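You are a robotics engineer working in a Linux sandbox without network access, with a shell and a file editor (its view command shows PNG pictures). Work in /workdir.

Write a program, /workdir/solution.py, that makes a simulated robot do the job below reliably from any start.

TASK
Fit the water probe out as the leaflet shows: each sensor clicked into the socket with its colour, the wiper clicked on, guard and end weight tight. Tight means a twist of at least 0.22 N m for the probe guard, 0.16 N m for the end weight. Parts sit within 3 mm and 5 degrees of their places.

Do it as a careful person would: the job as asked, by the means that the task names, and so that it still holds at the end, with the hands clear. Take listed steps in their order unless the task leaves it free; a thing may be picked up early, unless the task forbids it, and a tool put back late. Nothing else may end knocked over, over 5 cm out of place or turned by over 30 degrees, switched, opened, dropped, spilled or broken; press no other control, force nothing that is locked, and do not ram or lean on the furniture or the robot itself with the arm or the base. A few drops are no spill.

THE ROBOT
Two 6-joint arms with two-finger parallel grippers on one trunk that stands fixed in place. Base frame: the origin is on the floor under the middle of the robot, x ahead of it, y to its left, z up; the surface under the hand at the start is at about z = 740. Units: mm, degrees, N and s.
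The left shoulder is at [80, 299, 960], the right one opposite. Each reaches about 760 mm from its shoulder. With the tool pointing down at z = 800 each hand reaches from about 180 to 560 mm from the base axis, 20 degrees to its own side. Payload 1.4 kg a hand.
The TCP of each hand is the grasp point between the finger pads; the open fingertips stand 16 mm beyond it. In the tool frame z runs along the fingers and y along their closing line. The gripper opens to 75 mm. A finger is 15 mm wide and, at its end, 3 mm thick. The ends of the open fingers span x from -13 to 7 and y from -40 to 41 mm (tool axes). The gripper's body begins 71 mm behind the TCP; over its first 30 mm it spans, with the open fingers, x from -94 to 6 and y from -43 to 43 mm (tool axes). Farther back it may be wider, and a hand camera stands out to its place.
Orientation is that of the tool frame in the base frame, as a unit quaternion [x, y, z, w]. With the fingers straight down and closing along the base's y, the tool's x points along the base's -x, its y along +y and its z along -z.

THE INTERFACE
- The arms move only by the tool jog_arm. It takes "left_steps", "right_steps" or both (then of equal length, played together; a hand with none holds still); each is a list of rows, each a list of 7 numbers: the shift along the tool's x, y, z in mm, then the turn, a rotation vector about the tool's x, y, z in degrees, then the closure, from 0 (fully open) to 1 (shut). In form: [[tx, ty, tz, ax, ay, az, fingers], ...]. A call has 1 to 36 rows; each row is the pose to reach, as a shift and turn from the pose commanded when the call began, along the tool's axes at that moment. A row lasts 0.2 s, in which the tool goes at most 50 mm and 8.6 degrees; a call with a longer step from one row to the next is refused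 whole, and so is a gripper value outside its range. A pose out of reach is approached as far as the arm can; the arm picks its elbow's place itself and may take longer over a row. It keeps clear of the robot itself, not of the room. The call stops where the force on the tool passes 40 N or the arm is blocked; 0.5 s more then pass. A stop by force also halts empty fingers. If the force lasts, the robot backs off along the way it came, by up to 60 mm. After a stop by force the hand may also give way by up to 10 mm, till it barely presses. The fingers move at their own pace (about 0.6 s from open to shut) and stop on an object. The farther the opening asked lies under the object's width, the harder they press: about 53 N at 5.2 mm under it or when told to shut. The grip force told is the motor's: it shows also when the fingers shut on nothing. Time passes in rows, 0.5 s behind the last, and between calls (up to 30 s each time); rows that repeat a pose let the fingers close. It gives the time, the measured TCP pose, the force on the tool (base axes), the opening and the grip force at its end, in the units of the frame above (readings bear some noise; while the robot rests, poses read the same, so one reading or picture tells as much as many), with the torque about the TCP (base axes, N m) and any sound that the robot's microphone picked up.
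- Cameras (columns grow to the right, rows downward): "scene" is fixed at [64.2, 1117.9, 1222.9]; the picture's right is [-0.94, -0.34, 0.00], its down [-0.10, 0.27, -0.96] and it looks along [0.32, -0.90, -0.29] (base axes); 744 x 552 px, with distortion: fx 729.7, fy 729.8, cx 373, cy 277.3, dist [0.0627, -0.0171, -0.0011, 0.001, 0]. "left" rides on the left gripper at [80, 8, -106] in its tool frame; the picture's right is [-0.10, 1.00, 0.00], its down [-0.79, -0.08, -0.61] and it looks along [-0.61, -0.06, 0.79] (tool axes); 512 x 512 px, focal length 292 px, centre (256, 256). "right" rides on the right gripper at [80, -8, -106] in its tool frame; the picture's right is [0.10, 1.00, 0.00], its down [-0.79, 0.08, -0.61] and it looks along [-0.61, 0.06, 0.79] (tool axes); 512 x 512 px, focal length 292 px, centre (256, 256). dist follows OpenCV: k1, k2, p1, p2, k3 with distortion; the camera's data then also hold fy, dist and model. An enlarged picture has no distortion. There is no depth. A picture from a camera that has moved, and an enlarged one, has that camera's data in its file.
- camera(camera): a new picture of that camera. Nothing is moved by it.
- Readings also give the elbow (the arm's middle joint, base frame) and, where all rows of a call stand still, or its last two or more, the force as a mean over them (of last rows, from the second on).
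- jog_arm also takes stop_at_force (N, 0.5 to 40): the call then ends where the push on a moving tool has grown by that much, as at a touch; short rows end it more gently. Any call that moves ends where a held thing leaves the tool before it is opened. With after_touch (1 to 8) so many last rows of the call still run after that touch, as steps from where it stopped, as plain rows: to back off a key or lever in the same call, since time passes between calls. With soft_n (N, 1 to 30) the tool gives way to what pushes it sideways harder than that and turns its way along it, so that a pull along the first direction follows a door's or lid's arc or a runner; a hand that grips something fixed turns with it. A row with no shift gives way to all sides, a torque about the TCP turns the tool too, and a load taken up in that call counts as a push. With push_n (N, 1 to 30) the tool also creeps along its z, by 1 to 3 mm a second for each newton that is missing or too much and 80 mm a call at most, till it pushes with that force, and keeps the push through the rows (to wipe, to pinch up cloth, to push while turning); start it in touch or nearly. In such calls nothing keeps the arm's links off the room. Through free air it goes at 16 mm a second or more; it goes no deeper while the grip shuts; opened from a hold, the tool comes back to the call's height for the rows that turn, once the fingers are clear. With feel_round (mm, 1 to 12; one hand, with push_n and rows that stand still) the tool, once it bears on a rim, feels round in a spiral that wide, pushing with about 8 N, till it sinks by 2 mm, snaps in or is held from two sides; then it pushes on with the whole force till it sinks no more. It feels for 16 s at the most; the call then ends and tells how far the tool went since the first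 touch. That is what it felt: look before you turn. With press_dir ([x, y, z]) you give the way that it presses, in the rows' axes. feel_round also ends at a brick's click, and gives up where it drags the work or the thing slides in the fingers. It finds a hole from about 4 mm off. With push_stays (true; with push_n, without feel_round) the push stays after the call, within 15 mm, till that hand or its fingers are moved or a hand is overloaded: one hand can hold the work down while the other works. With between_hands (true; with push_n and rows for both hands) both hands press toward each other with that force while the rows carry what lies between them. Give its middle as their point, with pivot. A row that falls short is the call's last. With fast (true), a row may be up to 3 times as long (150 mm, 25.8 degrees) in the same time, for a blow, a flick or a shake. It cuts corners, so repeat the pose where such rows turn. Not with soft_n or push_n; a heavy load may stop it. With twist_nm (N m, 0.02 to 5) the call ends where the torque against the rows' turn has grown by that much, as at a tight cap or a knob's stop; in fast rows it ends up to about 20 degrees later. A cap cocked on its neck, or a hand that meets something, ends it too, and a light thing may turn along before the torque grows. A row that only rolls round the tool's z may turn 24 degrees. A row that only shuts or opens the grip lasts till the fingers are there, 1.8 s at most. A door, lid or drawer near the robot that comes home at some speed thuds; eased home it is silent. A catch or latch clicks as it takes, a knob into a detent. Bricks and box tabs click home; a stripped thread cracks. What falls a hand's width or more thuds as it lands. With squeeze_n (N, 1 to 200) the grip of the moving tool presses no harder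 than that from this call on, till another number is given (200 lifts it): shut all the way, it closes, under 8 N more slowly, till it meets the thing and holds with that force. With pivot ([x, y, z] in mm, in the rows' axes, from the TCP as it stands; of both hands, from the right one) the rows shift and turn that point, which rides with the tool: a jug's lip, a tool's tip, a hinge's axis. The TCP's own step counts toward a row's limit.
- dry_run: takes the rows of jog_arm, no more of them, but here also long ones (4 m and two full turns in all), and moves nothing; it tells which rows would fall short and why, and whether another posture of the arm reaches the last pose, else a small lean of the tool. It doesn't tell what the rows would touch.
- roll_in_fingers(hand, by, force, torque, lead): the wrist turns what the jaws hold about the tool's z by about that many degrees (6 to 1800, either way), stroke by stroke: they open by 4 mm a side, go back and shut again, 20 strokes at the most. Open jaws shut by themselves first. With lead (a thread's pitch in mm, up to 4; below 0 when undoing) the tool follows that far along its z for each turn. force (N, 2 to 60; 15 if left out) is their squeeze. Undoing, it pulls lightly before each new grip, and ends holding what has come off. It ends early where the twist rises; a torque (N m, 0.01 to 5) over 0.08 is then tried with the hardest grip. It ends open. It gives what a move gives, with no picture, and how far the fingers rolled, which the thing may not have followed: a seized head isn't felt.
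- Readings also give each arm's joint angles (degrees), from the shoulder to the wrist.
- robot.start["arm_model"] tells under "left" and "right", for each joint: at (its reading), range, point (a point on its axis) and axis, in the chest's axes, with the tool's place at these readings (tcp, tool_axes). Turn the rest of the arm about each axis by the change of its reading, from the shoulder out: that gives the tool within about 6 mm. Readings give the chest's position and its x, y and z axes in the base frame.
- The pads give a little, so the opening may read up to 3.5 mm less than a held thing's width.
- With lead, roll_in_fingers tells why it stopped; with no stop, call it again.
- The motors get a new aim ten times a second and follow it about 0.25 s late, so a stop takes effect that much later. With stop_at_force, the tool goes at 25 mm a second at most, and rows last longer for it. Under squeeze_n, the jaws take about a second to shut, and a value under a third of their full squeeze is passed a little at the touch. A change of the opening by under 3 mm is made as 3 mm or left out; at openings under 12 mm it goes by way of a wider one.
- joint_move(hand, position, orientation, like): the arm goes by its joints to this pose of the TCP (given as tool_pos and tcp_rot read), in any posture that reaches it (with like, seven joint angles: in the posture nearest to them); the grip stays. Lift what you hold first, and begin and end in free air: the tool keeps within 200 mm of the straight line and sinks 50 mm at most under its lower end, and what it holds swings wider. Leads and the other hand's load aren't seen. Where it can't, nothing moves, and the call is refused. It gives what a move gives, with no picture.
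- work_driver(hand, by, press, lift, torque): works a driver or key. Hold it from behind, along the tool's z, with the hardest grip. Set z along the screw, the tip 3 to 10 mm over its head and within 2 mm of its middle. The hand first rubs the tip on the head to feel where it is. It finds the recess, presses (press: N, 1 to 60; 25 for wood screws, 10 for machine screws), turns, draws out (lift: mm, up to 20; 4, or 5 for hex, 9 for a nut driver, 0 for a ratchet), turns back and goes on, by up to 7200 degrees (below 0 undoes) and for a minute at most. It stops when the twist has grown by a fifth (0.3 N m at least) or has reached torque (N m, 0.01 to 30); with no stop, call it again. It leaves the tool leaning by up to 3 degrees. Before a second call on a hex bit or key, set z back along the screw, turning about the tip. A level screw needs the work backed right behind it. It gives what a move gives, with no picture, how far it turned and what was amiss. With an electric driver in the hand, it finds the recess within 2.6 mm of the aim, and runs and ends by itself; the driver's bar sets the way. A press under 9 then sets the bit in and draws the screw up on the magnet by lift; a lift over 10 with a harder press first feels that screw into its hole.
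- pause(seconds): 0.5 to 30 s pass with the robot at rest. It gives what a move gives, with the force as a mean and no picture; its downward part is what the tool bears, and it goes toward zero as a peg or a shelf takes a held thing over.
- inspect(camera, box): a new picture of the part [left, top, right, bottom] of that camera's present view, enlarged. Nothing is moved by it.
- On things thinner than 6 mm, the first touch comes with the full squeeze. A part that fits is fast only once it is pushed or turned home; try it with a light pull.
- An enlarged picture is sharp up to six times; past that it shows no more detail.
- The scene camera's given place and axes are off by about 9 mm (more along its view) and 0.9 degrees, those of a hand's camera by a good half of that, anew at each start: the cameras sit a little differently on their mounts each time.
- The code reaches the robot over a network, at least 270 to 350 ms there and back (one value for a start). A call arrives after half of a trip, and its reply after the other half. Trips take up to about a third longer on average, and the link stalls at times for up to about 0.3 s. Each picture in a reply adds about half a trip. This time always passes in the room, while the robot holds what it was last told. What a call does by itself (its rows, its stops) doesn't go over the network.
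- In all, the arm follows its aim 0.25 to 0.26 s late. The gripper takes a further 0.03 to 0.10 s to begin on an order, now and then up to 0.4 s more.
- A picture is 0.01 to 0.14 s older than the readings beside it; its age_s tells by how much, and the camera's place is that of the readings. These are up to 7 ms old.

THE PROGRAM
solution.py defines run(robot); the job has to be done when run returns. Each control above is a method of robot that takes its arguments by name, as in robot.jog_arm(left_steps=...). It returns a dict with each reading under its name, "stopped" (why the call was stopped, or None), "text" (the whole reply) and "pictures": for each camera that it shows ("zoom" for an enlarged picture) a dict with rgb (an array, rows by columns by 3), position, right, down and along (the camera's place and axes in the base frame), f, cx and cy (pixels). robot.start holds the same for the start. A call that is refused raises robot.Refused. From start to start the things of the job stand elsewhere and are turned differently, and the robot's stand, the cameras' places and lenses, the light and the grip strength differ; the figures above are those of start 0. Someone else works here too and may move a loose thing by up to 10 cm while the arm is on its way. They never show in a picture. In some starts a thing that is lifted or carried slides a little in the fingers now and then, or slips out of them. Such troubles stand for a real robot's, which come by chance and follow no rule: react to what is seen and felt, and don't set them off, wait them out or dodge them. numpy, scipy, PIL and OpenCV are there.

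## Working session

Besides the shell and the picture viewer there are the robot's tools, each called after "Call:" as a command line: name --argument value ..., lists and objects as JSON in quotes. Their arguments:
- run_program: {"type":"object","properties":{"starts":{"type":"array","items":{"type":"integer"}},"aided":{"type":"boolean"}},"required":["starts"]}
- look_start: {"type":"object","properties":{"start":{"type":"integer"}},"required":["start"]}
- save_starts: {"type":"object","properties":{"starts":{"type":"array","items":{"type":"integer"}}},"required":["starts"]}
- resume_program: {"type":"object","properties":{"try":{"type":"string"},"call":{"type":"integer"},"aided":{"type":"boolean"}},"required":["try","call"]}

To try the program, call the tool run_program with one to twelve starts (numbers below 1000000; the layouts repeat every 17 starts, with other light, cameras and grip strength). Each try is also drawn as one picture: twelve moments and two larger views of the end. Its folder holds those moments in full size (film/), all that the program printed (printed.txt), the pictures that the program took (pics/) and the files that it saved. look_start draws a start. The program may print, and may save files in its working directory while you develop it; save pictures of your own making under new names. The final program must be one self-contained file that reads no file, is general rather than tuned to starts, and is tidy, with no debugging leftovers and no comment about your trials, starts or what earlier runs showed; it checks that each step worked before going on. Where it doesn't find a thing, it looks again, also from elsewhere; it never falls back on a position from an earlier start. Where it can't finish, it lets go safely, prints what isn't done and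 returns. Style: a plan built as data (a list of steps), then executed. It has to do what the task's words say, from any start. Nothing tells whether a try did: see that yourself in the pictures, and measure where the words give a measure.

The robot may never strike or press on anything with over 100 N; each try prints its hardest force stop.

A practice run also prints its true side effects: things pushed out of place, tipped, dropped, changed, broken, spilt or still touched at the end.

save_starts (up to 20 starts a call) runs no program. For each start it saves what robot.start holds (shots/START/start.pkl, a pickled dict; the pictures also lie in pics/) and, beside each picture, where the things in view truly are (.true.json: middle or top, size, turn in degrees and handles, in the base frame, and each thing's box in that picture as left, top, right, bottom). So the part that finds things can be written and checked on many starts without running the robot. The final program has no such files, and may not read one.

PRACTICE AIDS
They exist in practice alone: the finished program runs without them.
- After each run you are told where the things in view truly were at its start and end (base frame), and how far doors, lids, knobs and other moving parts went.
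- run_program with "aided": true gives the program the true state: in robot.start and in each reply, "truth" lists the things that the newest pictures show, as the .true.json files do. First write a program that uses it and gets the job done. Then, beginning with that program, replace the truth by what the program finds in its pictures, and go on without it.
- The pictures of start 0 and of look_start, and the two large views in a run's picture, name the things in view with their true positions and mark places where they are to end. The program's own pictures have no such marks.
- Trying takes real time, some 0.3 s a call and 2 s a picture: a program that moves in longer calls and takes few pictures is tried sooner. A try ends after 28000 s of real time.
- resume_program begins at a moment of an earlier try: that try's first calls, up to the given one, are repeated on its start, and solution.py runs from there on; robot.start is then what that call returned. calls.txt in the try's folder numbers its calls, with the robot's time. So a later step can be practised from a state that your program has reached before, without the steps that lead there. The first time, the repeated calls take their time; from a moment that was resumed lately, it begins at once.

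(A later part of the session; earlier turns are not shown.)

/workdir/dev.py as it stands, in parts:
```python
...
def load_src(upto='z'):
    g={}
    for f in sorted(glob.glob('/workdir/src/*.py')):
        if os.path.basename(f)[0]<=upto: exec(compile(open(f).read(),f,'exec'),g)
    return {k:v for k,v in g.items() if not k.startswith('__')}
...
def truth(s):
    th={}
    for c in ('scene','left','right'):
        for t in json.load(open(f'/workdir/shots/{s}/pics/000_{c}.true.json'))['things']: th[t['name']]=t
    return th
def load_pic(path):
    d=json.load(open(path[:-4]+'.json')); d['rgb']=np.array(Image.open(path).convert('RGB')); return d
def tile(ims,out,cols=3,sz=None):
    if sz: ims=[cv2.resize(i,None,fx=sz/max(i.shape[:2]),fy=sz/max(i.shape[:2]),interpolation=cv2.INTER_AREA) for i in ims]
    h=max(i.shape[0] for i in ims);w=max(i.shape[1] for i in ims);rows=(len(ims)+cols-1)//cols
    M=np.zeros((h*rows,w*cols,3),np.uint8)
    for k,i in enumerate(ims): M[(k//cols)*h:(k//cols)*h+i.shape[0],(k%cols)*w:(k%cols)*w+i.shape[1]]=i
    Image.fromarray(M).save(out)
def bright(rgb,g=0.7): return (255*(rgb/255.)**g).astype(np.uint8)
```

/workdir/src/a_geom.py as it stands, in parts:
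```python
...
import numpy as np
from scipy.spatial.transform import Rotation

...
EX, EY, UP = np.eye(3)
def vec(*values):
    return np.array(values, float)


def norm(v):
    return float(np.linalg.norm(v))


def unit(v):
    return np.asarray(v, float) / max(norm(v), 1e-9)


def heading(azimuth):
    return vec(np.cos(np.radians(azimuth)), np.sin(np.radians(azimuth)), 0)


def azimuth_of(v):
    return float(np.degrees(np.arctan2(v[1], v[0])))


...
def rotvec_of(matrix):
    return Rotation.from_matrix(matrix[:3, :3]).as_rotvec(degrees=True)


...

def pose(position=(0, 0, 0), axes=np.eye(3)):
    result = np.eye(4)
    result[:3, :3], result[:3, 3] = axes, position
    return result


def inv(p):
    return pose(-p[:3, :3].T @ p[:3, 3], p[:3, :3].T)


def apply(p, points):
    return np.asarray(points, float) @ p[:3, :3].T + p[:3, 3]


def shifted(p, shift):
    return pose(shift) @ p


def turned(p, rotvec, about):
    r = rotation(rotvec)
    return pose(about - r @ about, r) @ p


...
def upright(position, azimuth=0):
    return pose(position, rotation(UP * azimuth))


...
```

View /workdir/tmp/a.png

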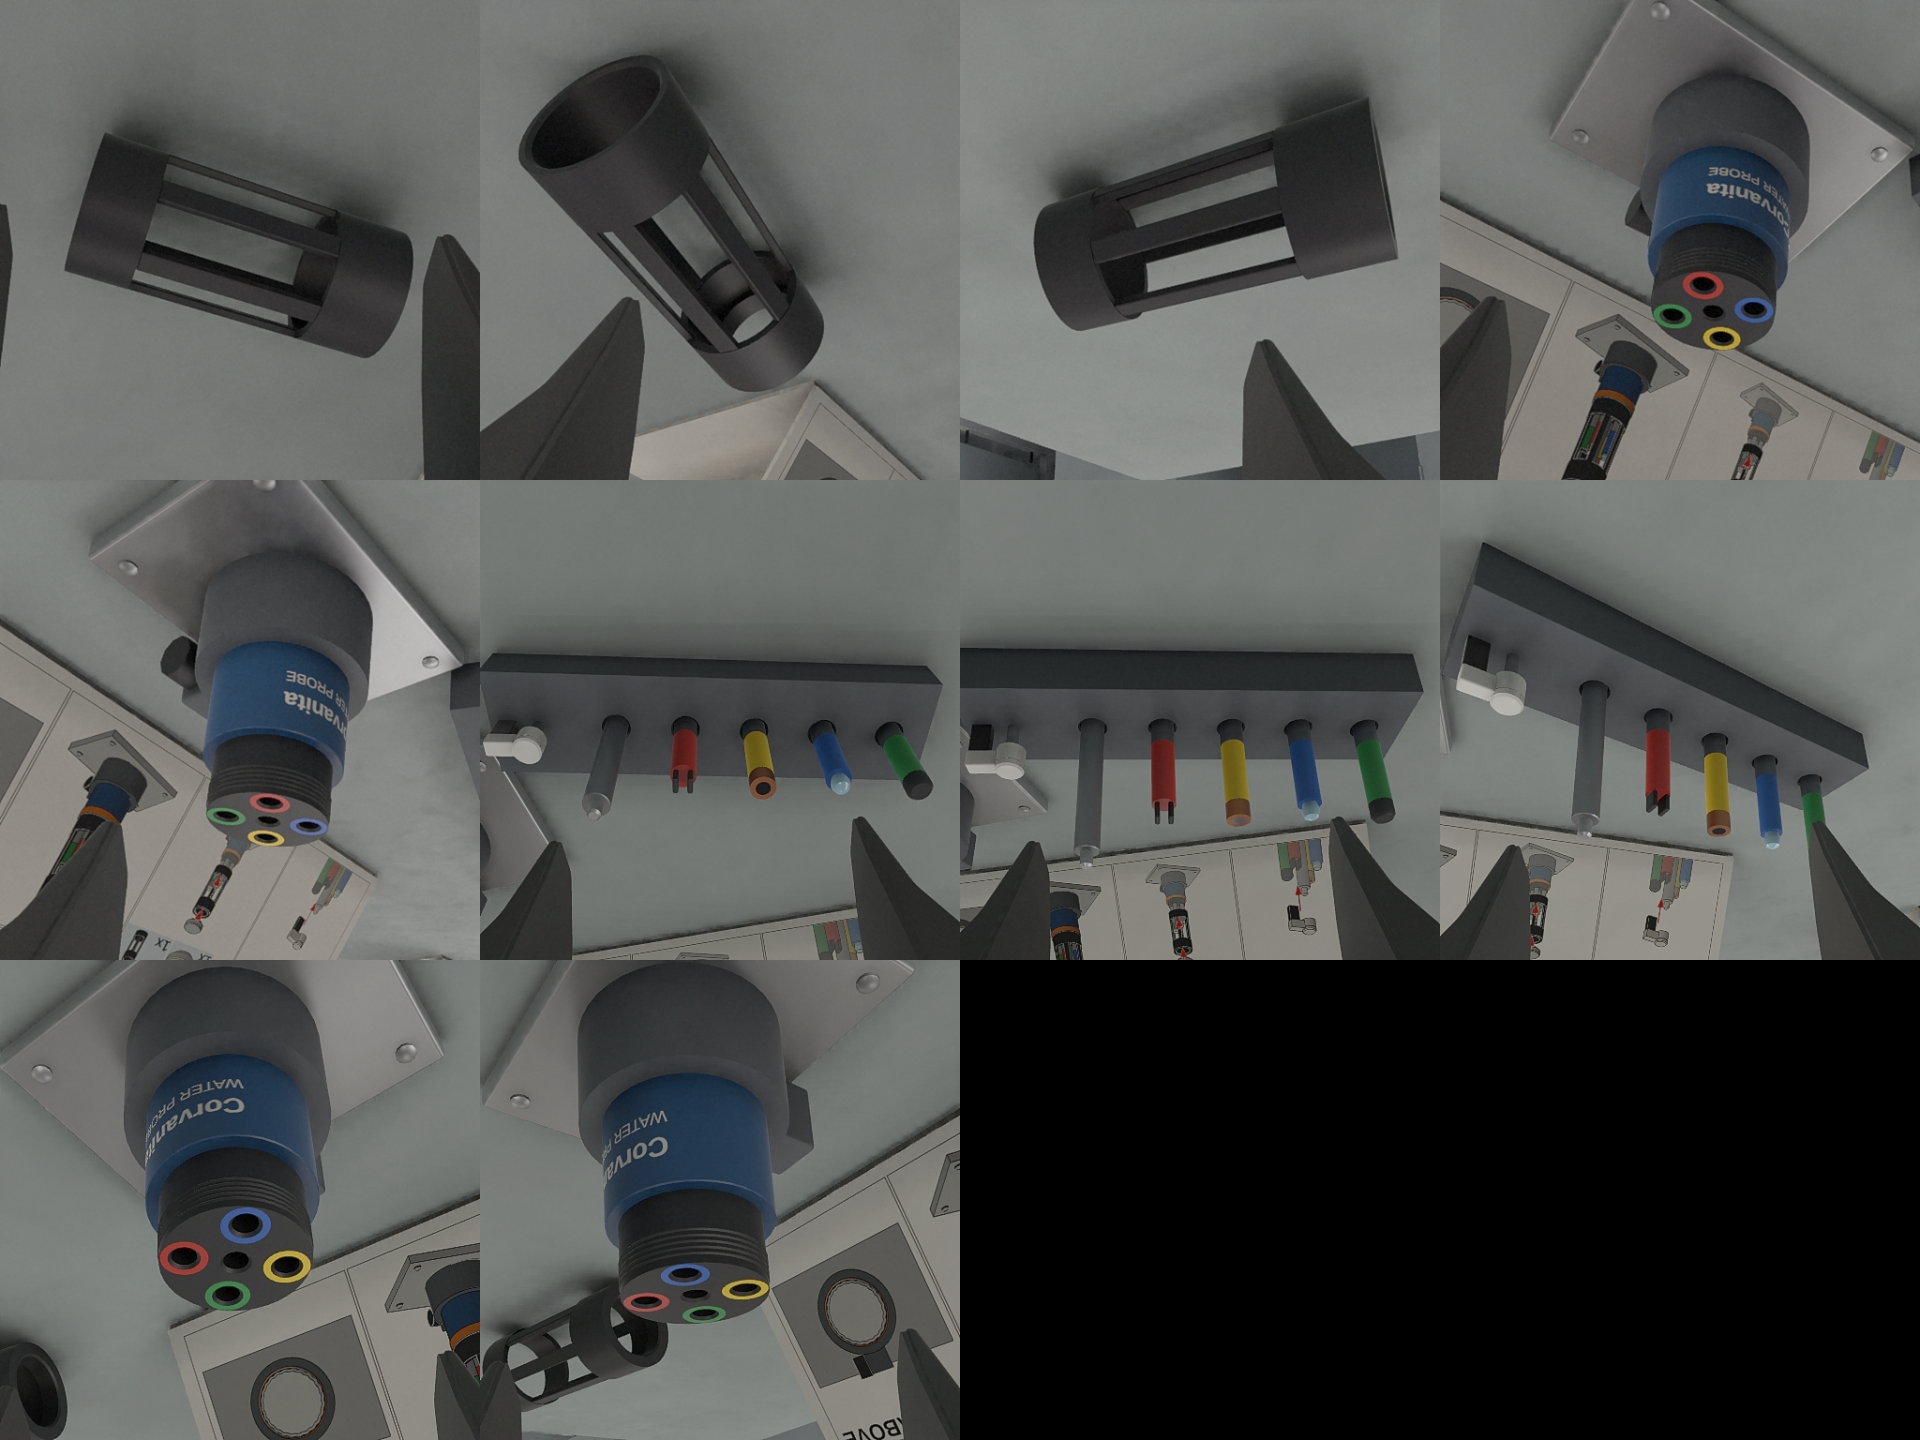

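View /workdir/tmp/b.png

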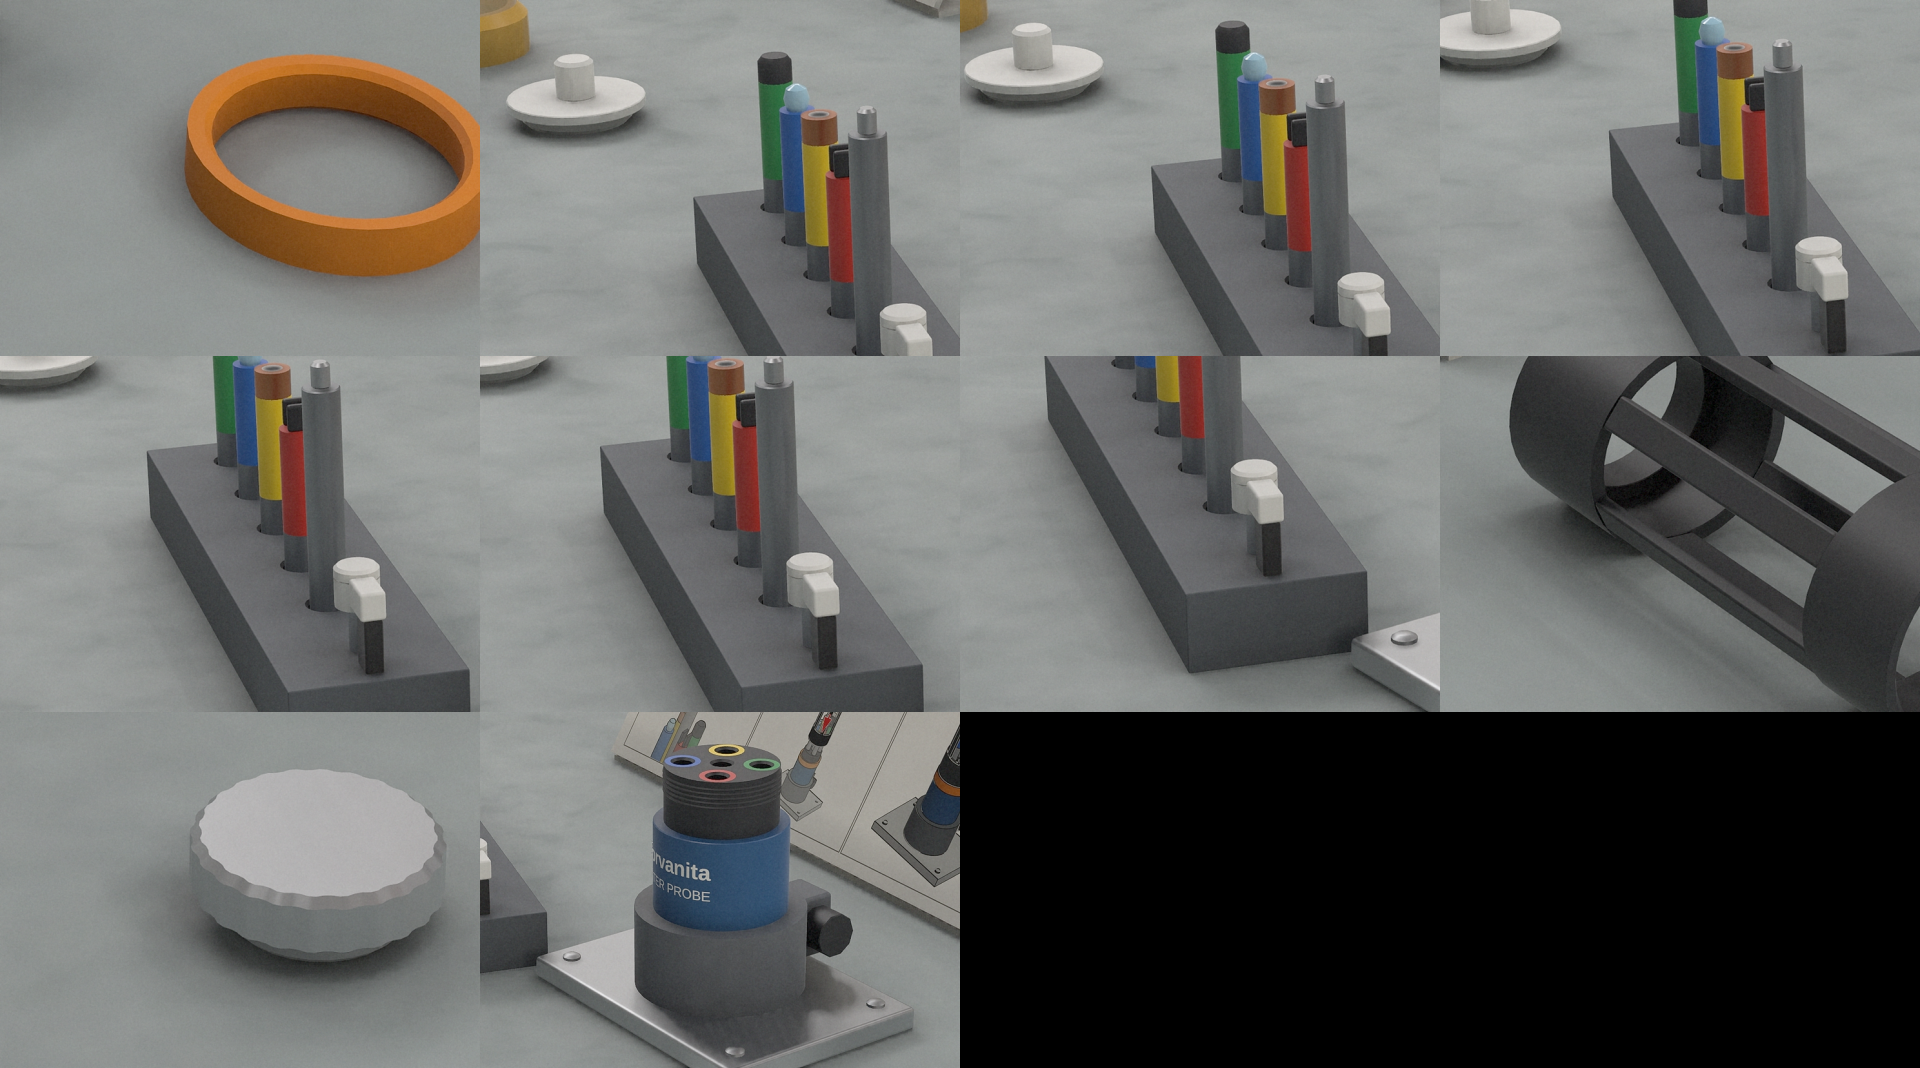

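```bash
cd /workdir; cat > src/b_shapes.py <<'EOF'

# ------------------------------------------------------------------ shapes
# A shape holds the edges that a camera can see of a thing and the solids that hide or block.
# An edge's cue is the colour that its inner side has more of; without a cue any contrast counts.

NO_CUE = np.zeros(3)


class Tube:
    """A cylinder along z, hollow if it has a bore."""

    def __init__(self, radius, low, high, at=(0, 0), bore=0):
        self.radius, self.low, self.high, self.at, self.bore = radius, low, high, vec(*at), bore

    def _span(self, start, step, radius):
        p, d = start[:2] - self.at, step[:, :2]
        a = np.maximum((d * d).sum(1), 1e-9)
        b = d @ p / a
        half = np.sqrt(np.maximum(b * b - (p @ p - radius ** 2) / a, 0))
        return -b - half, -b + half

    def hides(self, eye, points, margin):
        step = points - eye
        dz = np.where(abs(step[:, 2]) < 1e-6, 1e-6, step[:, 2])
        ends = np.sort([(self.low - margin - eye[2]) / dz, (self.high + margin - eye[2]) / dz], axis=0)
        enter, leave = self._span(eye, step, self.radius + margin)
        enter, leave = np.maximum(np.maximum(enter, ends[0]), 0), np.minimum(np.minimum(leave, ends[1]), 1)
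        if not self.bore:
            return enter < leave
        bore_in, bore_out = self._span(eye, step, self.bore - margin)
        return (enter < leave) & ((enter < bore_in) | (leave > bore_out))

    def distance(self, points):
        r = np.linalg.norm(points[:, :2] - self.at, axis=1) - self.radius
        z = np.maximum(self.low - points[:, 2], points[:, 2] - self.high)
        return np.hypot(np.maximum(r, 0), np.maximum(z, 0)) + np.minimum(np.maximum(r, z), 0)


class Hull:
    """The convex hull of some corners."""

    def __init__(self, corners):
        self.corners = np.array(corners, float)
        self.planes = np.unique(ConvexHull(self.corners).equations.round(6), axis=0)

    def hides(self, eye, points, margin):
        height = self.planes[:, :3] @ eye + self.planes[:, 3] - margin
        rate = (points - eye) @ self.planes[:, :3].T
        rate = np.where(abs(rate) < 1e-9, 1e-9, rate)
        cross = -height / rate
        return np.where(rate < 0, cross, 0).max(1).clip(0) < np.where(rate > 0, cross, 1).min(1).clip(None, 1)

    def distance(self, points):
        return (points @ self.planes[:, :3].T + self.planes[:, 3]).max(1)


def box(xs, ys, zs):
    return Hull([(x, y, z) for x in xs for y in ys for z in zs])


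class Shape:
    def __init__(self, spacing=1.5):
        self.spacing, self.solids, self.flanks, self.fixed = spacing, [], [], []

    def _shares(self, length, fewest):
        count = max(fewest, int(length / self.spacing))
        return (np.arange(count) + 0.5) / count

    def solid(self, solid):
        self.solids.append(solid)
        return self

    def flank(self, radius, low, high, cue=NO_CUE, at=(0, 0)):
        """The two outlines of a cylinder."""
        self.flanks.append((radius, low + (high - low) * self._shares(high - low, 3), vec(*at), cue))
        return self

    def circle(self, radius, z, cue=NO_CUE, inner=(-1, 0), at=(0, 0), facing=0):
        """inner: the (radial, axial) way to the cue's side; facing: 1 for the near half only, -1 for the far."""
        angle = 2 * np.pi * self._shares(2 * np.pi * radius, 20)
        out = np.column_stack([np.cos(angle), np.sin(angle), 0 * angle])
        self.fixed.append(np.column_stack([vec(*at, z) + radius * out, np.cross(UP, out),
                                           inner[0] * out + inner[1] * UP, 0 * out + cue, facing * out]))
        return self

    def line(self, a, b, cue=NO_CUE, inner=UP):
        a, b = vec(*a), vec(*b)
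        share = self._shares(norm(b - a) / 2, 3)[:, None]
        self.fixed.append(np.hstack([a + share * (b - a), 0 * share + np.r_[unit(b - a), inner, cue, 0, 0, 0]]))
        return self

    def rectangle(self, xs, ys, z):
        corners = [(xs[0], ys[0], z), (xs[1], ys[0], z), (xs[1], ys[1], z), (xs[0], ys[1], z)]
        for a, b in zip(corners, corners[1:] + corners[:1]):
            self.line(a, b)
        return self

    def block(self, xs, ys, zs):
        for x in xs:
            for y in ys:
                self.line((x, y, zs[0]), (x, y, zs[1]))
        return self.rectangle(xs, ys, zs[0]).rectangle(xs, ys, zs[1]).solid(box(xs, ys, zs))

    def hides(self, eye, points, margin):
        hidden = np.zeros(len(points), bool)
        for solid in self.solids:
            hidden |= solid.hides(eye, points, margin)
        return hidden

    def distance(self, points):
        return np.min([solid.distance(points) for solid in self.solids], axis=0)

    def edges(self, eye):
        """Rows of point, tangent, way to the inner side and cue, and which of them the eye sees."""
        rows = list(self.fixed)
        for radius, heights, at, cue in self.flanks:
            offset = vec(*(eye[:2] - at), 0)
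            spread = np.degrees(np.arccos(min(radius / max(norm(offset), 1e-6), 1)))
            for side in (-spread, spread):
                out = heading(azimuth_of(offset) + side)
                row = np.tile(np.r_[vec(*at, 0) + radius * out, UP, -out, cue, 0, 0, 0], (len(heights), 1))
                row[:, 2] = heights
                rows.append(row)
        rows = np.vstack(rows)
        facing = ((eye - rows[:, :3]) * rows[:, 12:]).sum(1) >= 0
        return rows[:, :12], facing & ~self.hides(eye, rows[:, :3], -0.05)

EOF
sed -i 's/^from scipy.spatial.transform import Rotation/from scipy.spatial import ConvexHull\nfrom scipy.spatial.transform import Rotation/' src/a_geom.py
cat > src/d_vision.py <<'EOF'

# ------------------------------------------------------------------ fitting shapes to pictures

class Body:
    """A shape at a pose. slack gives how far a fit may shift (mm) and turn (degrees) it, as a
    6 x 6 covariance in base axes; a body without slack stays where it is."""

    def __init__(self, shape, at, slack=None):
        self.shape, self.pose, self.slack = shape, at.copy(), slack


def slack(shift, turn, axes=np.eye(3)):
    both = np.kron(np.eye(2), axes)
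    return both @ np.diag(np.r_[np.ones(3) * shift, np.ones(3) * turn] ** 2) @ both.T


class View:
    """A picture without distortion, with the camera's pose and the bodies that may hide things in it."""

    def __init__(self, picture):
        self.f, self.centre = picture["f"], vec(picture["cx"], picture["cy"]) - 0.5
        rgb = np.ascontiguousarray(picture["rgb"], np.uint8)
        if picture.get("dist") is not None:
            ideal = np.array([[self.f, 0, self.centre[0]], [0, self.f, self.centre[1]], [0, 0, 1]])
            real = ideal.copy()
            real[1, 1] = picture.get("fy", self.f)
            rgb = cv2.undistort(rgb, real, vec(*picture["dist"]), None, ideal)
        axes = np.column_stack([picture["right"], picture["down"], picture["along"]])
        self.pose = pose(picture["position"], Rotation.from_matrix(axes).as_matrix())
        self.rgb, self.size = rgb, vec(rgb.shape[1], rgb.shape[0])
        self.tone = np.sqrt(rgb.astype(np.float32) + 4) * 12
        self.blockers, self.slack, self._blurred = [], None, {}

    @property
    def eye(self):
        return self.pose[:3, 3]

    def blurred(self, sigma):
        sigma = max(round(sigma * 2) / 2, 0.8)
        if sigma not in self._blurred:
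            self._blurred[sigma] = cv2.GaussianBlur(self.tone, (0, 0), sigma)
        return self._blurred[sigma]

    def depth(self, points):
        return (np.asarray(points) - self.eye) @ self.pose[:3, 2]

    def project(self, points):
        local = apply(inv(self.pose), points)
        return self.centre + self.f * local[..., :2] / np.maximum(local[..., 2:], 1)

    def contains(self, pixels, border=3):
        return ((pixels > border) & (pixels < self.size - 1 - border)).all(-1)

    def ray(self, pixel):
        return unit(self.pose[:3, :3] @ np.r_[(pixel - self.centre) / self.f, 1])

    def on_level(self, pixel, z):
        ray = self.ray(pixel)
        return self.eye + ray * (z - self.eye[2]) / min(ray[2], -1e-3)

    def hidden(self, points, bodies=()):
        hidden = np.zeros(len(points), bool)
        for body in [*self.blockers, *bodies]:
            back = inv(body.pose)
            hidden |= body.shape.hides(apply(back, self.eye), apply(back, points), 0.6)
        return hidden

    def outline(self, body, others=()):
        """The body's visible edge points: place, pixel, the picture's direction to the inner side, and cue."""
        rows, seen = body.shape.edges(apply(inv(body.pose), self.eye))
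        rows = rows[seen]
        points, axes = apply(body.pose, rows[:, :3]), body.pose[:3, :3]
        pixels = self.project(points)
        tangent = self.project(points + 0.1 * rows[:, 3:6] @ axes.T) - pixels
        inner = self.project(points + 0.1 * rows[:, 6:9] @ axes.T) - pixels
        length = np.maximum(np.linalg.norm(tangent, axis=1, keepdims=True), 1e-9)
        normal = tangent[:, ::-1] * [1, -1] / length
        normal *= np.where((normal * inner).sum(1, keepdims=True) < 0, -1, 1)
        depth = self.depth(points)
        keep = self.contains(pixels) & (depth > 20) & (length[:, 0] * depth > 0.015 * self.f)
        keep &= ~self.hidden(points, [other for other in others if other is not body])
        return points[keep], pixels[keep], normal[keep], rows[keep, 9:]

    def contrast(self, pixels, normal, cues, reach):
        """How strong an edge there is at each offset along each normal."""
        step = max(0.5, reach / 12)
        offsets = np.arange(-np.ceil(reach / step) - 2, np.ceil(reach / step) + 3) * step
        sigma = max(step, 0.8)
        grid = pixels[:, None] + offsets[None, :, None] * normal[:, None]
        profile = 0
        for aside in (-2 * sigma, 0, 2 * sigma):
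            at = (grid + aside * normal[:, None, ::-1] * [1, -1]).astype(np.float32)
            profile = profile + cv2.remap(self.blurred(sigma), at[..., 0], at[..., 1], cv2.INTER_LINEAR,
                                          borderMode=cv2.BORDER_REPLICATE) / 3
        slope = (profile[:, 2:] - profile[:, :-2]) * (1.25 * np.hypot(sigma, 0.8) / step)
        strength = np.where(cues.any(1)[:, None], np.einsum("nkc,nc->nk", slope, cues).clip(0),
                            np.linalg.norm(slope, axis=2))
        return offsets[1:-1], strength

    def match(self, pixels, normal, cues, reach):
        """The offset of the likeliest edge along each normal, and how far it can be trusted."""
        offsets, strength = self.contrast(pixels, normal, cues, reach)
        before, here, after = strength[:, :-2], strength[:, 1:-1], strength[:, 2:]
        trust = np.where((here > before) & (here >= after), here ** 2 / (here ** 2 + 14 ** 2), 0)
        best = (trust * np.exp(-0.7 * (offsets[1:-1] / reach) ** 2)).argmax(1)
        pick = np.arange(len(best)), best
        bend = np.minimum(before[pick] - 2 * here[pick] + after[pick], -1e-6)
        fine = np.clip(0.5 * (before[pick] - after[pick]) / bend, -0.5, 0.5)
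        return offsets[1:-1][best] + fine * (offsets[1] - offsets[0]), trust[pick]

    def agreement(self, body, others=(), within=0.5):
        """The share of the body's outline that the picture shows, and the number of points tried."""
        points, pixels, normal, cues = self.outline(body, others)
        if len(points) < 8:
            return 0.0, len(points)
        reach = max(1.2, within * self.f / np.median(self.depth(points)))
        offset, trust = self.match(pixels, normal, cues, 1.5 * reach)
        return float(np.mean((abs(offset) < reach) & (trust > 0.2))), len(points)


def nudged(at, change):
    return shifted(turned(at, change[3:], at[:3, 3]), change[:3])


def fit(views, bodies, reaches=(3, 2, 1.2, 0.7, 0.5, 0.4)):
    """Moves the bodies and views that have slack till the outlines lie on the pictures' edges.
    Each round looks for edges within the next reach (mm). Returns their covariances."""
    free = [thing for thing in [*bodies, *views] if thing.slack is not None]
    slot = {id(thing): slice(6 * k, 6 * k + 6) for k, thing in enumerate(free)}
    prior = block_diag(*[np.linalg.inv(thing.slack) for thing in free])
    moved, normal_matrix = np.zeros(len(prior)), prior
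    for reach in reaches:
        rows, offsets, trusts, scales = [], [], [], []
        for view in views:
            for body in bodies:
                points, pixels, normal, cues = view.outline(body, bodies)
                if len(points) < 4:
                    continue
                depth = view.depth(points)
                span = max(2.0, reach * view.f / np.median(depth))
                offset, trust = view.match(pixels, normal, cues, span)
                slant = -(normal * (pixels - view.centre)).sum(1) / view.f
                pull = np.column_stack([normal, slant]) @ view.pose[:3, :3].T * (view.f / depth)[:, None]
                row = np.zeros((len(points), len(prior)))
                for thing, sign in ((body, 1), (view, -1)):
                    if id(thing) in slot:
                        lever = np.radians(np.cross(points - thing.pose[:3, 3], pull))
                        row[:, slot[id(thing)]] = sign * np.hstack([pull, lever])
                rows.append(row), offsets.append(offset), trusts.append(trust), scales.append(0 * trust + span)
        if not rows:
            break
        rows, offsets, trusts, scales = (np.concatenate(part) for part in (rows, offsets, trusts, scales))
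        change = np.zeros(len(prior))
        for width in (1.0, 0.6, 0.35, 0.25, 0.2):
            weight = trusts / (1 + ((offsets - rows @ change) / (width * scales)) ** 2) ** 2 / (0.4 * scales) ** 2
            normal_matrix = prior + rows.T @ (rows * weight[:, None])
            change = np.linalg.solve(normal_matrix, rows.T @ (weight * offsets) - prior @ moved)
        moved += change
        for thing in free:
            thing.pose = nudged(thing.pose, change[slot[id(thing)]])
    spread = np.linalg.inv(normal_matrix)
    return [spread[slot[id(thing)], slot[id(thing)]] for thing in free]


def slide(view, body, radius, others=()):
    """The sideways shift of the body, within radius (mm), at which its outline suits the picture best."""
    points, pixels, normal, cues = view.outline(body, others)
    if len(points) < 8:
        return np.zeros(3)
    depth = np.median(view.depth(points))
    span = radius * view.f / depth
    step = max(1.0, span / 28)
    shifts = np.mgrid[-28:29, -28:29].reshape(2, -1).T * span / 28
    some = slice(None, None, 1 + len(points) // 160)
    scores = edge_score(view, pixels[None, some] + shifts[:, None], normal[None, some], cues[some], step)
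    best = shifts[(scores * np.exp(-0.15 * (shifts ** 2).sum(1) / span ** 2)).argmax()]
    return view.pose[:3, :2] @ best * depth / view.f


def edge_score(view, pixels, normal, cues, sigma):
    """For each trial (first axis), the mean edge strength under its points (second axis), from 0 to 1."""
    sigma = max(sigma, 1.0)
    sides = []
    for aside in (normal, -normal, normal[..., ::-1] * [1, -1], normal[..., ::-1] * [-1, 1]):
        at = (pixels + 1.5 * sigma * aside).astype(np.float32)
        sides.append(cv2.remap(view.blurred(sigma), at[..., 0], at[..., 1], cv2.INTER_LINEAR,
                               borderMode=cv2.BORDER_REPLICATE))
    across, lengthwise = sides[0] - sides[1], sides[2] - sides[3]
    strength = np.where(cues.any(-1), (across * cues).sum(-1), np.linalg.norm(across, axis=-1))
    strength = (strength - np.linalg.norm(lengthwise, axis=-1)).clip(0)
    return (strength / (strength + 12) * view.contains(pixels)).mean(1)

EOF
sed -i 's/^from scipy.spatial import ConvexHull/from scipy.linalg import block_diag\nfrom scipy.spatial import ConvexHull/' src/a_geom.py
cat >> dev.py <<'EOF'
def draw(view,bodies,scale=1,g=0.7,col=None):
    im=bright(view.rgb,g).copy()
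    if scale!=1: im=cv2.resize(im,None,fx=scale,fy=scale,interpolation=cv2.INTER_CUBIC)
    cols=[(255,0,255),(0,255,255),(255,255,0),(255,128,0),(0,255,0),(255,255,255),(255,0,0)]
    for k,b in enumerate(bodies):
        _,px,n,_=view.outline(b,bodies)
        for p in (px+0.5)*scale-0.5: cv2.circle(im,(int(p[0]*8+.5),int(p[1]*8+.5)),6,cols[k%7],-1,cv2.LINE_AA,3)
    return im
EOF
cat > calib.py <<'EOF'
from dev import *
globals().update(load_src('d'))
from scipy.optimize import least_squares
def calibrate(make,par,free,items,reaches=(1,0.7,0.5,0.4,0.4),sig=None):
    """items: list of (view, pose); the sampling is frozen to that of the first shape."""
    par=dict(par); poses=[p.copy() for v,p in items]
    for reach in reaches:
        counts=[]; orig=Shape._shares
        def rec(self,l,f):
            r=orig(self,l,f); counts.append(r); return r
        Shape._shares=rec; sh=make(par); Shape._shares=orig
        def build(p):
            it=iter(counts); Shape._shares=lambda s,l,f: next(it); r=make(p); Shape._shares=orig; return r
        J=[];r=[];W=[]
        shs=[build({**par,k:par[k]+0.01}) for k in free]
        for i,(v,_) in enumerate(items):
            b=Body(sh,poses[i]); eye=apply(inv(b.pose),v.eye)
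            pts,px,n,c=v.outline(b)
            rows,_=sh.edges(eye); allp=apply(b.pose,rows[:,:3])
            idx=np.array([np.argmin(((allp-p)**2).sum(1)) for p in pts])
            span=max(2,reach*v.f/np.median(v.depth(pts)))
            off,tr=v.match(px,n,c,span)
            Ji=np.zeros((len(pts),len(free)+6*len(items)))
            for k,s2 in enumerate(shs): Ji[:,k]=((v.project(apply(b.pose,s2.edges(eye)[0][idx,:3]))-px)*n).sum(1)/0.01
            for k in range(6):
                d=np.zeros(6);d[k]=0.01
                Ji[:,len(free)+6*i+k]=((v.project(apply(nudged(b.pose,d),rows[idx,:3]))-px)*n).sum(1)/0.01
            J.append(Ji/span);r.append(off/span);W.append(tr)
        J=np.vstack(J);r=np.concatenate(r);W=np.concatenate(W);x=np.zeros(J.shape[1])
        for w in (1,.5,.3,.2,.2):
            ww=W/(1+((r-J@x)/w)**2)**2
            x=np.linalg.solve(J.T@(J*ww[:,None])+1e-2*np.eye(len(x)),J.T@(ww*r))
        for k,n in enumerate(free): par[n]+=x[k]
        for i in range(len(items)): poses[i]=nudged(poses[i],x[len(free)+6*i:len(free)+6*i+6])
    print({k:round(float(v),2) for k,v in par.items()})
    return par,poses
CUE={k:unit(np.array(v,float)) for k,v in dict(red=(2,-1,-1),blue=(-1,-0.15,1.15),yellow=(1,0.7,-1.7),green=(-1.2,1.6,-0.4),orange=(1,0,-1),dark=(-1,-1,-1),light=(1,1,1)).items()}
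EOF
cat > cal_probe.py <<'EOF'
from calib import *
def make(p):
    s=Shape()
    for k,c in enumerate(('blue','red','green','yellow')):
        at=p['R']*heading(45+90*k)[:2]
        s.circle(p['ro'],0,CUE[c],(-1,0),at).circle(p['ri'],0,CUE[c],(1,0),at)
    s.flank(p['rn'],p['zn']+2,-12,CUE['dark']).circle(p['rt'],p['zt'],CUE['dark'],facing=-1).solid(Tube(p['rn'],p['zn'],-0.5))
    s.circle(p['rn'],p['zn'],CUE['blue'],(1,-1),facing=1)
    s.flank(p['rb'],p['zb']+1,p['zn']-2,CUE['blue']).circle(p['rb'],p['zb'],CUE['blue'],(-1,1),facing=1).solid(Tube(p['rb'],p['zb'],p['zn']))
    s.flank(p['rc'],p['zc']+1,p['zb']-2).circle(p['rc'],p['zc'],facing=1).solid(Tube(p['rc'],p['zc'],p['zb']))
    xs,ys=(-p['px0'],p['px1']),(-p['py'],p['py'])
    s.rectangle(xs,ys,p['zc']).rectangle(xs,ys,p['zp']).solid(box(xs,ys,(p['zp'],p['zc'])))
    return s
par=dict(R=16.5,ro=7.2,ri=4.8,rn=24.5,rt=24.5,zt=0,zn=-24,rb=29,zb=-64,rc=37,zc=-102,px0=55,px1=55,py=70,zp=-110)
def blobs(v):
    out=[]
    t=v.blurred(1.5); ch=t-t.mean(2,keepdims=True); nn=np.linalg.norm(ch,axis=2)
    for c in ('blue','red','green','yellow'):
        m=((ch@CUE[c]>0.85*nn)&(nn>12)).astype(np.uint8)
        cs,h=cv2.findContours(m,cv2.RETR_CCOMP,cv2.CHAIN_APPROX_NONE); best=None
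        for cc,hh in zip(cs,h[0]):
            if hh[3]>=0 and len(cc)>20:
                e=cv2.fitEllipse(cc); a=cv2.contourArea(cc)
                if abs(a/(np.pi*e[1][0]*e[1][1]/4)-1)<0.08 and (best is None or a>best[0]): best=(a,e[0])
        out.append(best[1] if best else None)
    return out
if __name__=='__main__':
  items=[]
  for f in ['runs/004_start7/pics/%03d_zoom.png'%k for k in (10,28,31,47,50)]+['runs/002_start0/pics/%03d_zoom.png'%k for k in (6,9,15)]+['runs/003_start0/pics/%03d_zoom.png'%k for k in (5,10)]:
    v=View(load_pic(f)); b=blobs(v)
    if any(x is None for x in b): print(f,b); continue
    obj=np.array([par['R']*heading(45+90*k) for k in range(4)])
    def res(x): return (v.project(apply(upright(x[:3],x[3]),obj))-b).ravel()
    x=min((least_squares(res,np.r_[v.on_level(np.mean(b,0),850),y]) for y in (0,120,240)),key=lambda r:r.cost)
    bd=Body(make(par),upright(x.x[:3],x.x[3]),slack(20,5)); fit([v],[bd],(4,3,3,2,2,1.5,1))
    items.append((v,bd.pose)); print(f,x.x,x.cost)
  pickle.dump(items and [(p) for v,p in items],open('tmp/pp.pkl','wb'))
  par2,poses=calibrate(make,par,[k for k in par if k!='rb'],items,(4,4,3,3,2,2,1,1,.7,.5,.4,.4))
  for p in poses: print(p[:3,3],rotvec_of(p),p[:3,2])
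  tile([draw(v,[Body(make(par2),p)]) for (v,_),p in zip(items,poses)],'tmp/a.png',4,480)
EOF
python3 cal_probe.py
```

```text
runs/004_start7/pics/010_zoom.png [516.72  -9.64 862.92  89.44] 0.9274163247450948
runs/004_start7/pics/028_zoom.png [502.73   6.02 862.33  90.93] 0.1127027967978145
runs/004_start7/pics/031_zoom.png [504.94   1.42 862.14  91.03] 0.26519421892985284
runs/004_start7/pics/047_zoom.png [512.28   6.18 852.52  87.6 ] 0.6335135210270882
runs/004_start7/pics/050_zoom.png [508.93   6.09 853.47  87.61] 0.3726969704131628
runs/002_start0/pics/006_zoom.png [397.18 292.59 917.54  28.39] 66246.94035119298
runs/002_start0/pics/009_zoom.png [507.19  10.54 839.88  89.24] 1.5623331760365933
runs/002_start0/pics/015_zoom.png [524.42  18.59 832.05  91.91] 1.5368102653278077
runs/003_start0/pics/005_zoom.png [519.4   13.21 844.67  91.88] 0.6232003952013754
runs/003_start0/pics/010_zoom.png [518.75   8.93 848.26  92.51] 0.47003575530341424
{'R': 16.59, 'ro': 7.77, 'ri': 4.79, 'rn': 24.5, 'rt': 24.55, 'zt': -0.16, 'zn': -25.05, 'rb': 29.0, 'zb': -64.4, 'rc': 37.09, 'zc': -100.62, 'px0': 54.4, 'px1': 54.46, 'py': 65.14, 'zp': -110.61}
[520.47  -5.06 860.82] [-1.07 -0.49 88.92] [-0.02  0.01  1.  ]
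[505.07   7.37 860.18] [ 0.57 -0.74 91.18] [-0.   -0.01  1.  ]
[507.39   4.15 860.48] [-0.24 -1.31 91.23] [-0.02 -0.01  1.  ]
[512.3    6.19 852.56] [ 1.02  0.7  87.4 ] [ 0.02 -0.    1.  ]
[509.39   5.43 853.09] [ 0.39  0.46 87.26] [0.01 0.   1.  ]
[393.7  295.9  926.01] [ 3.29 -3.27 28.9 ] [-0.04 -0.07  1.  ]
[505.73  10.26 841.13] [ 2.11  0.82 89.67] [ 0.03 -0.01  1.  ]
[523.72  19.36 832.75] [ 2.04 -0.68 91.77] [ 0.02 -0.03  1.  ]
[519.88  12.9  844.21] [ 0.78 -0.65 92.17] [ 0.   -0.02  1.  ]
[519.46   8.45 847.72] [ 0.28  0.31 92.49] [0.01 0.   1.  ]
```

View /workdir/tmp/a.png

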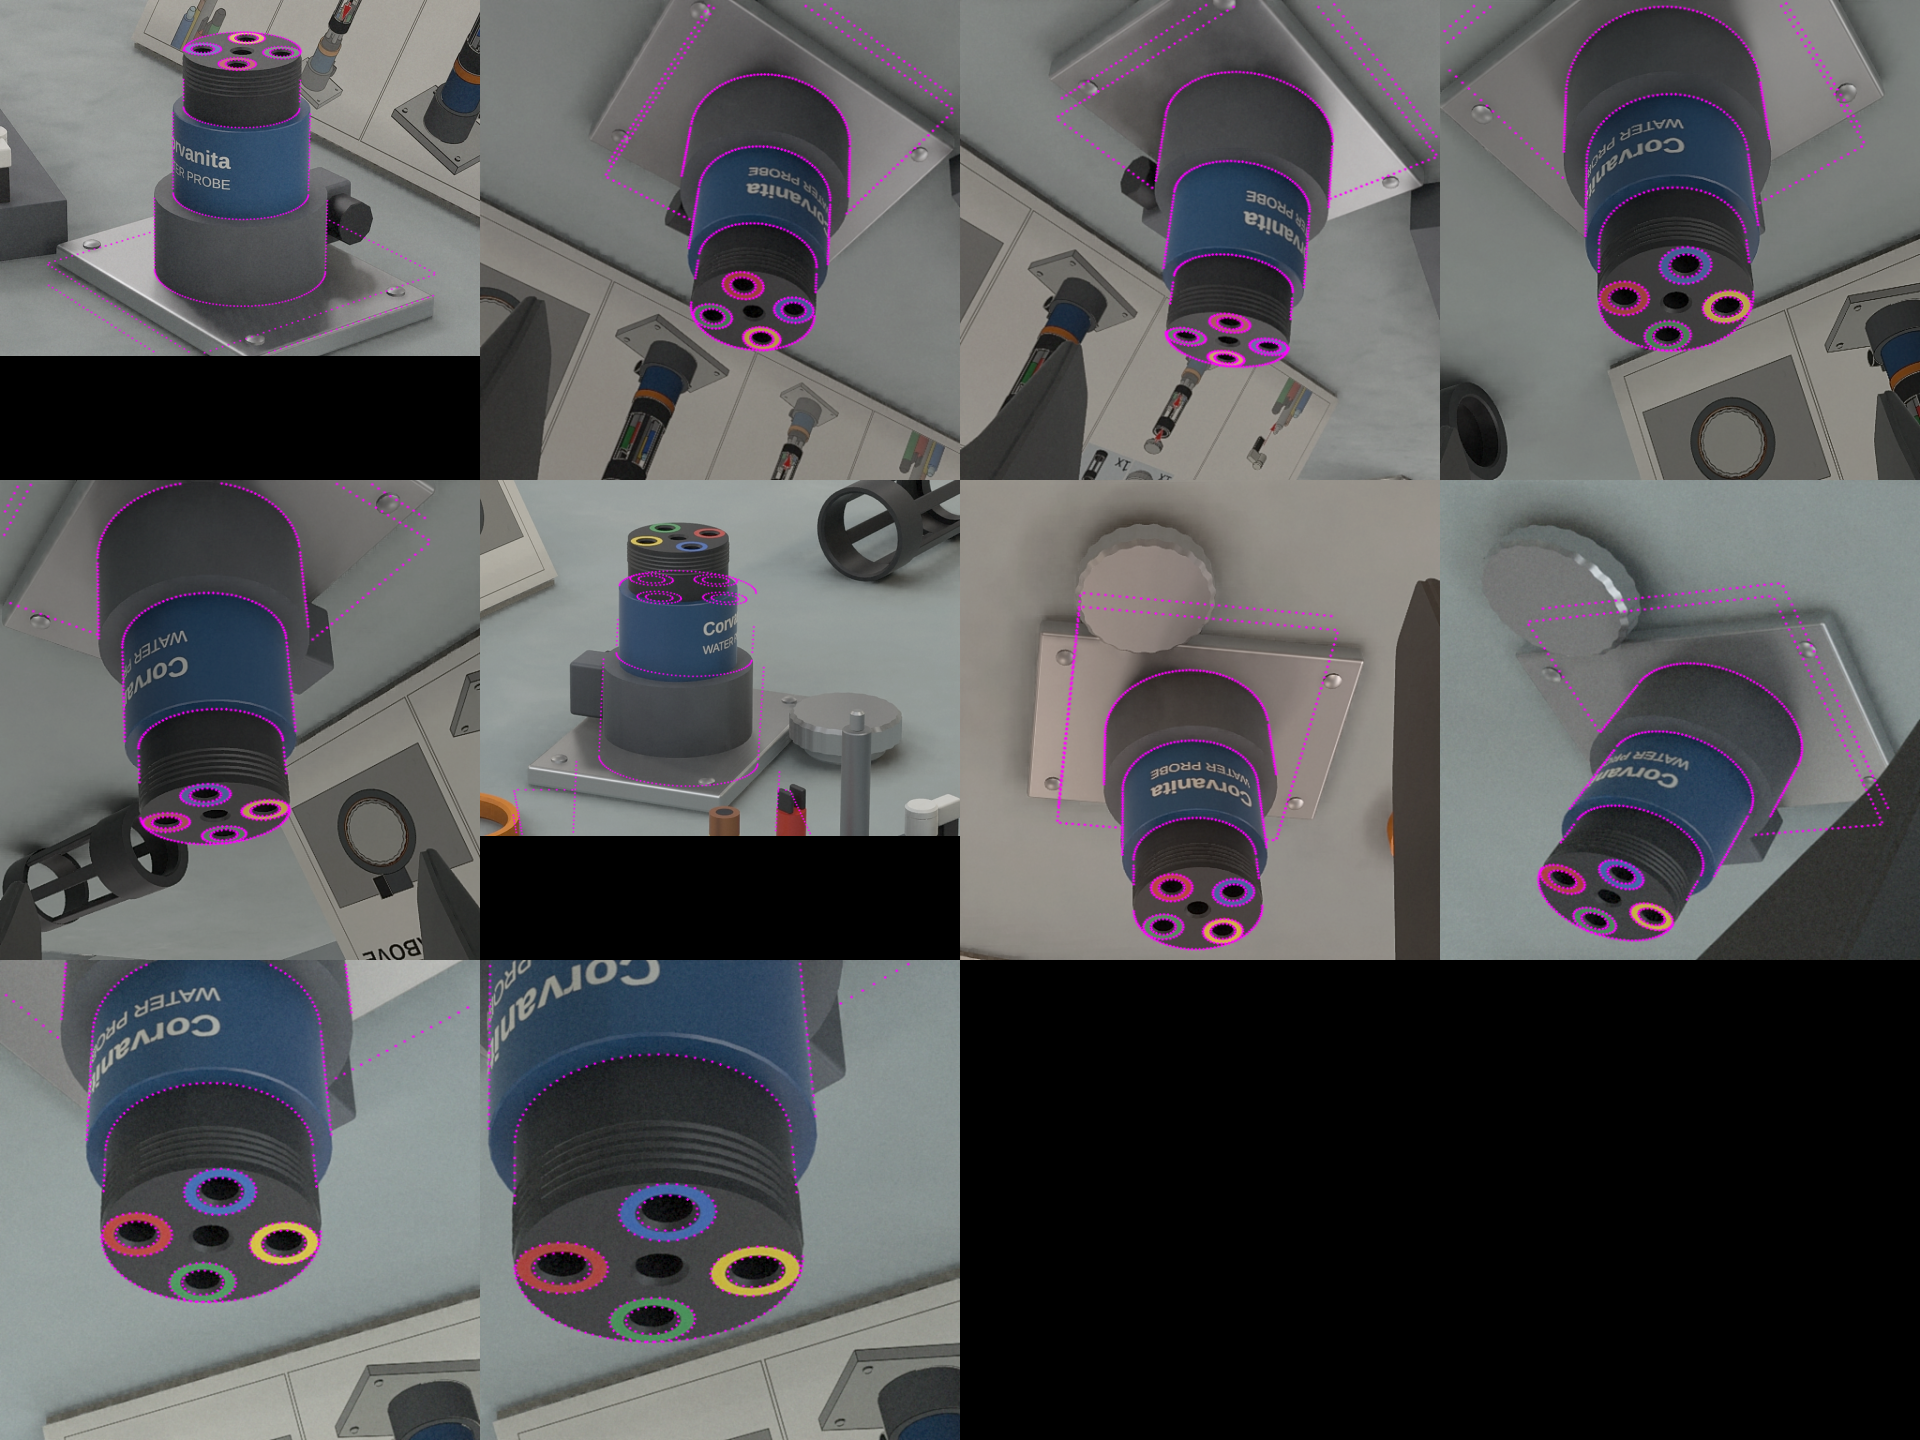

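```bash
cd /workdir; sed -i 's/^par=dict.*/par=dict(R=16,ro=7.5,ri=4.6,rn=23.65,rt=23.65,zt=0,zn=-24.2,rb=28,zb=-62.2,rc=35.8,zc=-97,px0=63,px1=63,py=48,zp=-105)/; s/for k in (6,9,15)/for k in (9,15)/' cal_probe.py; python3 cal_probe.py | tail -10
cat > cal_holder.py <<'EOF'
from calib import *
def make(p):
    s=Shape()
    s.block((-p['hx0'],p['hx1']),(-p['hy'],p['hy']),(0,p['hz']))
    for k,c in enumerate(('green','blue','yellow','red')):
        at=(-94+36*k,0)
        s.flank(p['r'],p['zb']+1,p['zt'+c]-1,CUE[c],at).circle(p['r'],p['zb'],CUE[c],(-1,1),at,1).solid(Tube(p['r'],p['hz'],p['zt'+c],at))
        if c in('green','yellow'):
            s.circle(p['r'],p['zt'+c],CUE[c],(0,-1),at,1)
    s.circle(p['r'],p['ztred'],CUE['red'],(-1,-1),(14,0),-1).circle(p['r'],p['ztblue'],CUE['blue'],(-1,-1),(-58,0),-1)
    s.circle(p['ry'],p['zy'],CUE['orange'],(-1,-1),(-22,0),-1)
    s.flank(p['rs'],p['hz']+4,p['zs']-1,at=(p['xs'],0)).circle(p['rs'],p['zs'],at=(p['xs'],0),facing=-1).solid(Tube(p['rs'],p['hz'],p['zs'],(p['xs'],0)))
    s.flank(p['rp'],p['zs']+1,p['zp']-1,at=(p['xs'],0)).solid(Tube(p['rp'],p['zs'],p['zp'],(p['xs'],0)))
    at=(p['xb'],0)
    s.flank(p['rh'],p['zh0'],p['zh1'],CUE['light'],at).circle(p['rh'],p['zh0'],CUE['light'],(-1,1),at,1).circle(p['rh']-.5,p['zh1'],CUE['light'],(-1,-1),at,-1).solid(Tube(p['rh'],p['zh0'],p['zh1'],at))
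    s.solid(box((p['xb'],p['xb']+21),(-4,4),(p['zh1']-9,p['zh1']-1)))
    return s
par=dict(hx0=115,hx1=115,hy=28,hz=26,r=6,zb=38,ztgreen=72,ztblue=74,ztyellow=72,ztred=73,ry=6,zy=82,rs=6,xs=50,zs=99,rp=3,zp=106,xb=90,rh=7,zh0=42,zh1=54)
items=[]
for f,st in [('runs/004_start7/pics/%03d_zoom.png'%k,7) for k in (36,40,43,5)]+[('runs/002_start0/pics/%03d_zoom.png'%k,0) for k in (7,10,12,14)]:
    v=View(load_pic(f)); t=truth(st)['sensor holder']
    b=Body(make(par),upright([*t['centre'][:2],740],t['yaw']),slack(20,5))
    b.pose=shifted(b.pose,slide(v,b,35)); fit([v],[b],(8,6,5,4,3,3,2,2,1.5,1)); items.append((v,b.pose))
par2,poses=calibrate(make,par,[k for k in par],items,(4,4,3,3,2,2,1,1,.7,.5,.4,.4))
for p in poses: print(p[:3,3],rotvec_of(p),p[:3,2])
tile([draw(v,[Body(make(par2),p)]) for (v,_),p in zip(items,poses)],'tmp/a.png',4,480)
EOF
python3 cal_holder.py
```

```text
{'R': 16.05, 'ro': 7.52, 'ri': 4.64, 'rn': 23.65, 'rt': 23.69, 'zt': -0.08, 'zn': -24.22, 'rb': 28.0, 'zb': -62.17, 'rc': 35.79, 'zc': -97.28, 'px0': 66.85, 'px1': 67.0, 'py': 48.05, 'zp': -105.91}
[501.33 -28.02 871.07] [-1.12 -0.19 88.92] [-0.01  0.01  1.  ]
[497.57   3.   867.06] [ 0.59 -0.71 91.1 ] [-0.   -0.01  1.  ]
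[501.04  -2.48 864.57] [-0.23 -1.05 90.95] [-0.01 -0.01  1.  ]
[507.09   9.92 858.42] [ 1.11  0.67 87.63] [ 0.02 -0.01  1.  ]
[505.28  11.81 856.46] [ 0.43  0.47 87.83] [0.01 0.   1.  ]
[495.05   8.04 850.39] [ 2.18  0.91 89.74] [ 0.03 -0.01  1.  ]
[514.39  28.59 842.28] [ 2.06 -0.66 92.03] [ 0.02 -0.03  1.  ]
[512.97  17.71 850.86] [ 0.93 -0.62 92.2 ] [ 0.   -0.02  1.  ]
[513.92  12.56 852.19] [ 0.4   0.29 92.55] [ 0.01 -0.    1.  ]
{'hx0': 114.92, 'hx1': 114.83, 'hy': 27.89, 'hz': 25.65, 'r': 5.88, 'zb': 37.8, 'ztgreen': 73.18, 'ztblue': 72.91, 'ztyellow': 73.32, 'ztred': 72.87, 'ry': 5.88, 'zy': 81.93, 'rs': 5.94, 'xs': 49.99, 'zs': 97.54, 'rp': 3.01, 'zp': 106.0, 'xb': 89.81, 'rh': 7.08, 'zh0': 40.71, 'zh1': 53.37}
[482.42 199.12 743.86] [  -2.14    0.29 -110.52] [0.03 0.01 1.  ]
[481.56 198.71 740.76] [  -0.98    1.29 -110.87] [ 0.02 -0.01  1.  ]
[483.67 205.97 741.07] [  -0.78    2.12 -110.63] [ 0.03 -0.02  1.  ]
[494.63 187.02 749.8 ] [   0.44   -1.03 -109.15] [-0.01  0.01  1.  ]
[389.96 228.08 736.23] [   1.01   -0.03 -117.14] [-0.01 -0.01  1.  ]
[373.9  236.1  740.58] [  -1.6     1.98 -117.37] [ 0.03 -0.01  1.  ]
[385.85 244.26 732.72] [   0.12    2.26 -115.26] [ 0.02 -0.03  1.  ]
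[385.73 244.29 733.16] [   0.18    2.17 -115.26] [ 0.01 -0.03  1.  ]
```

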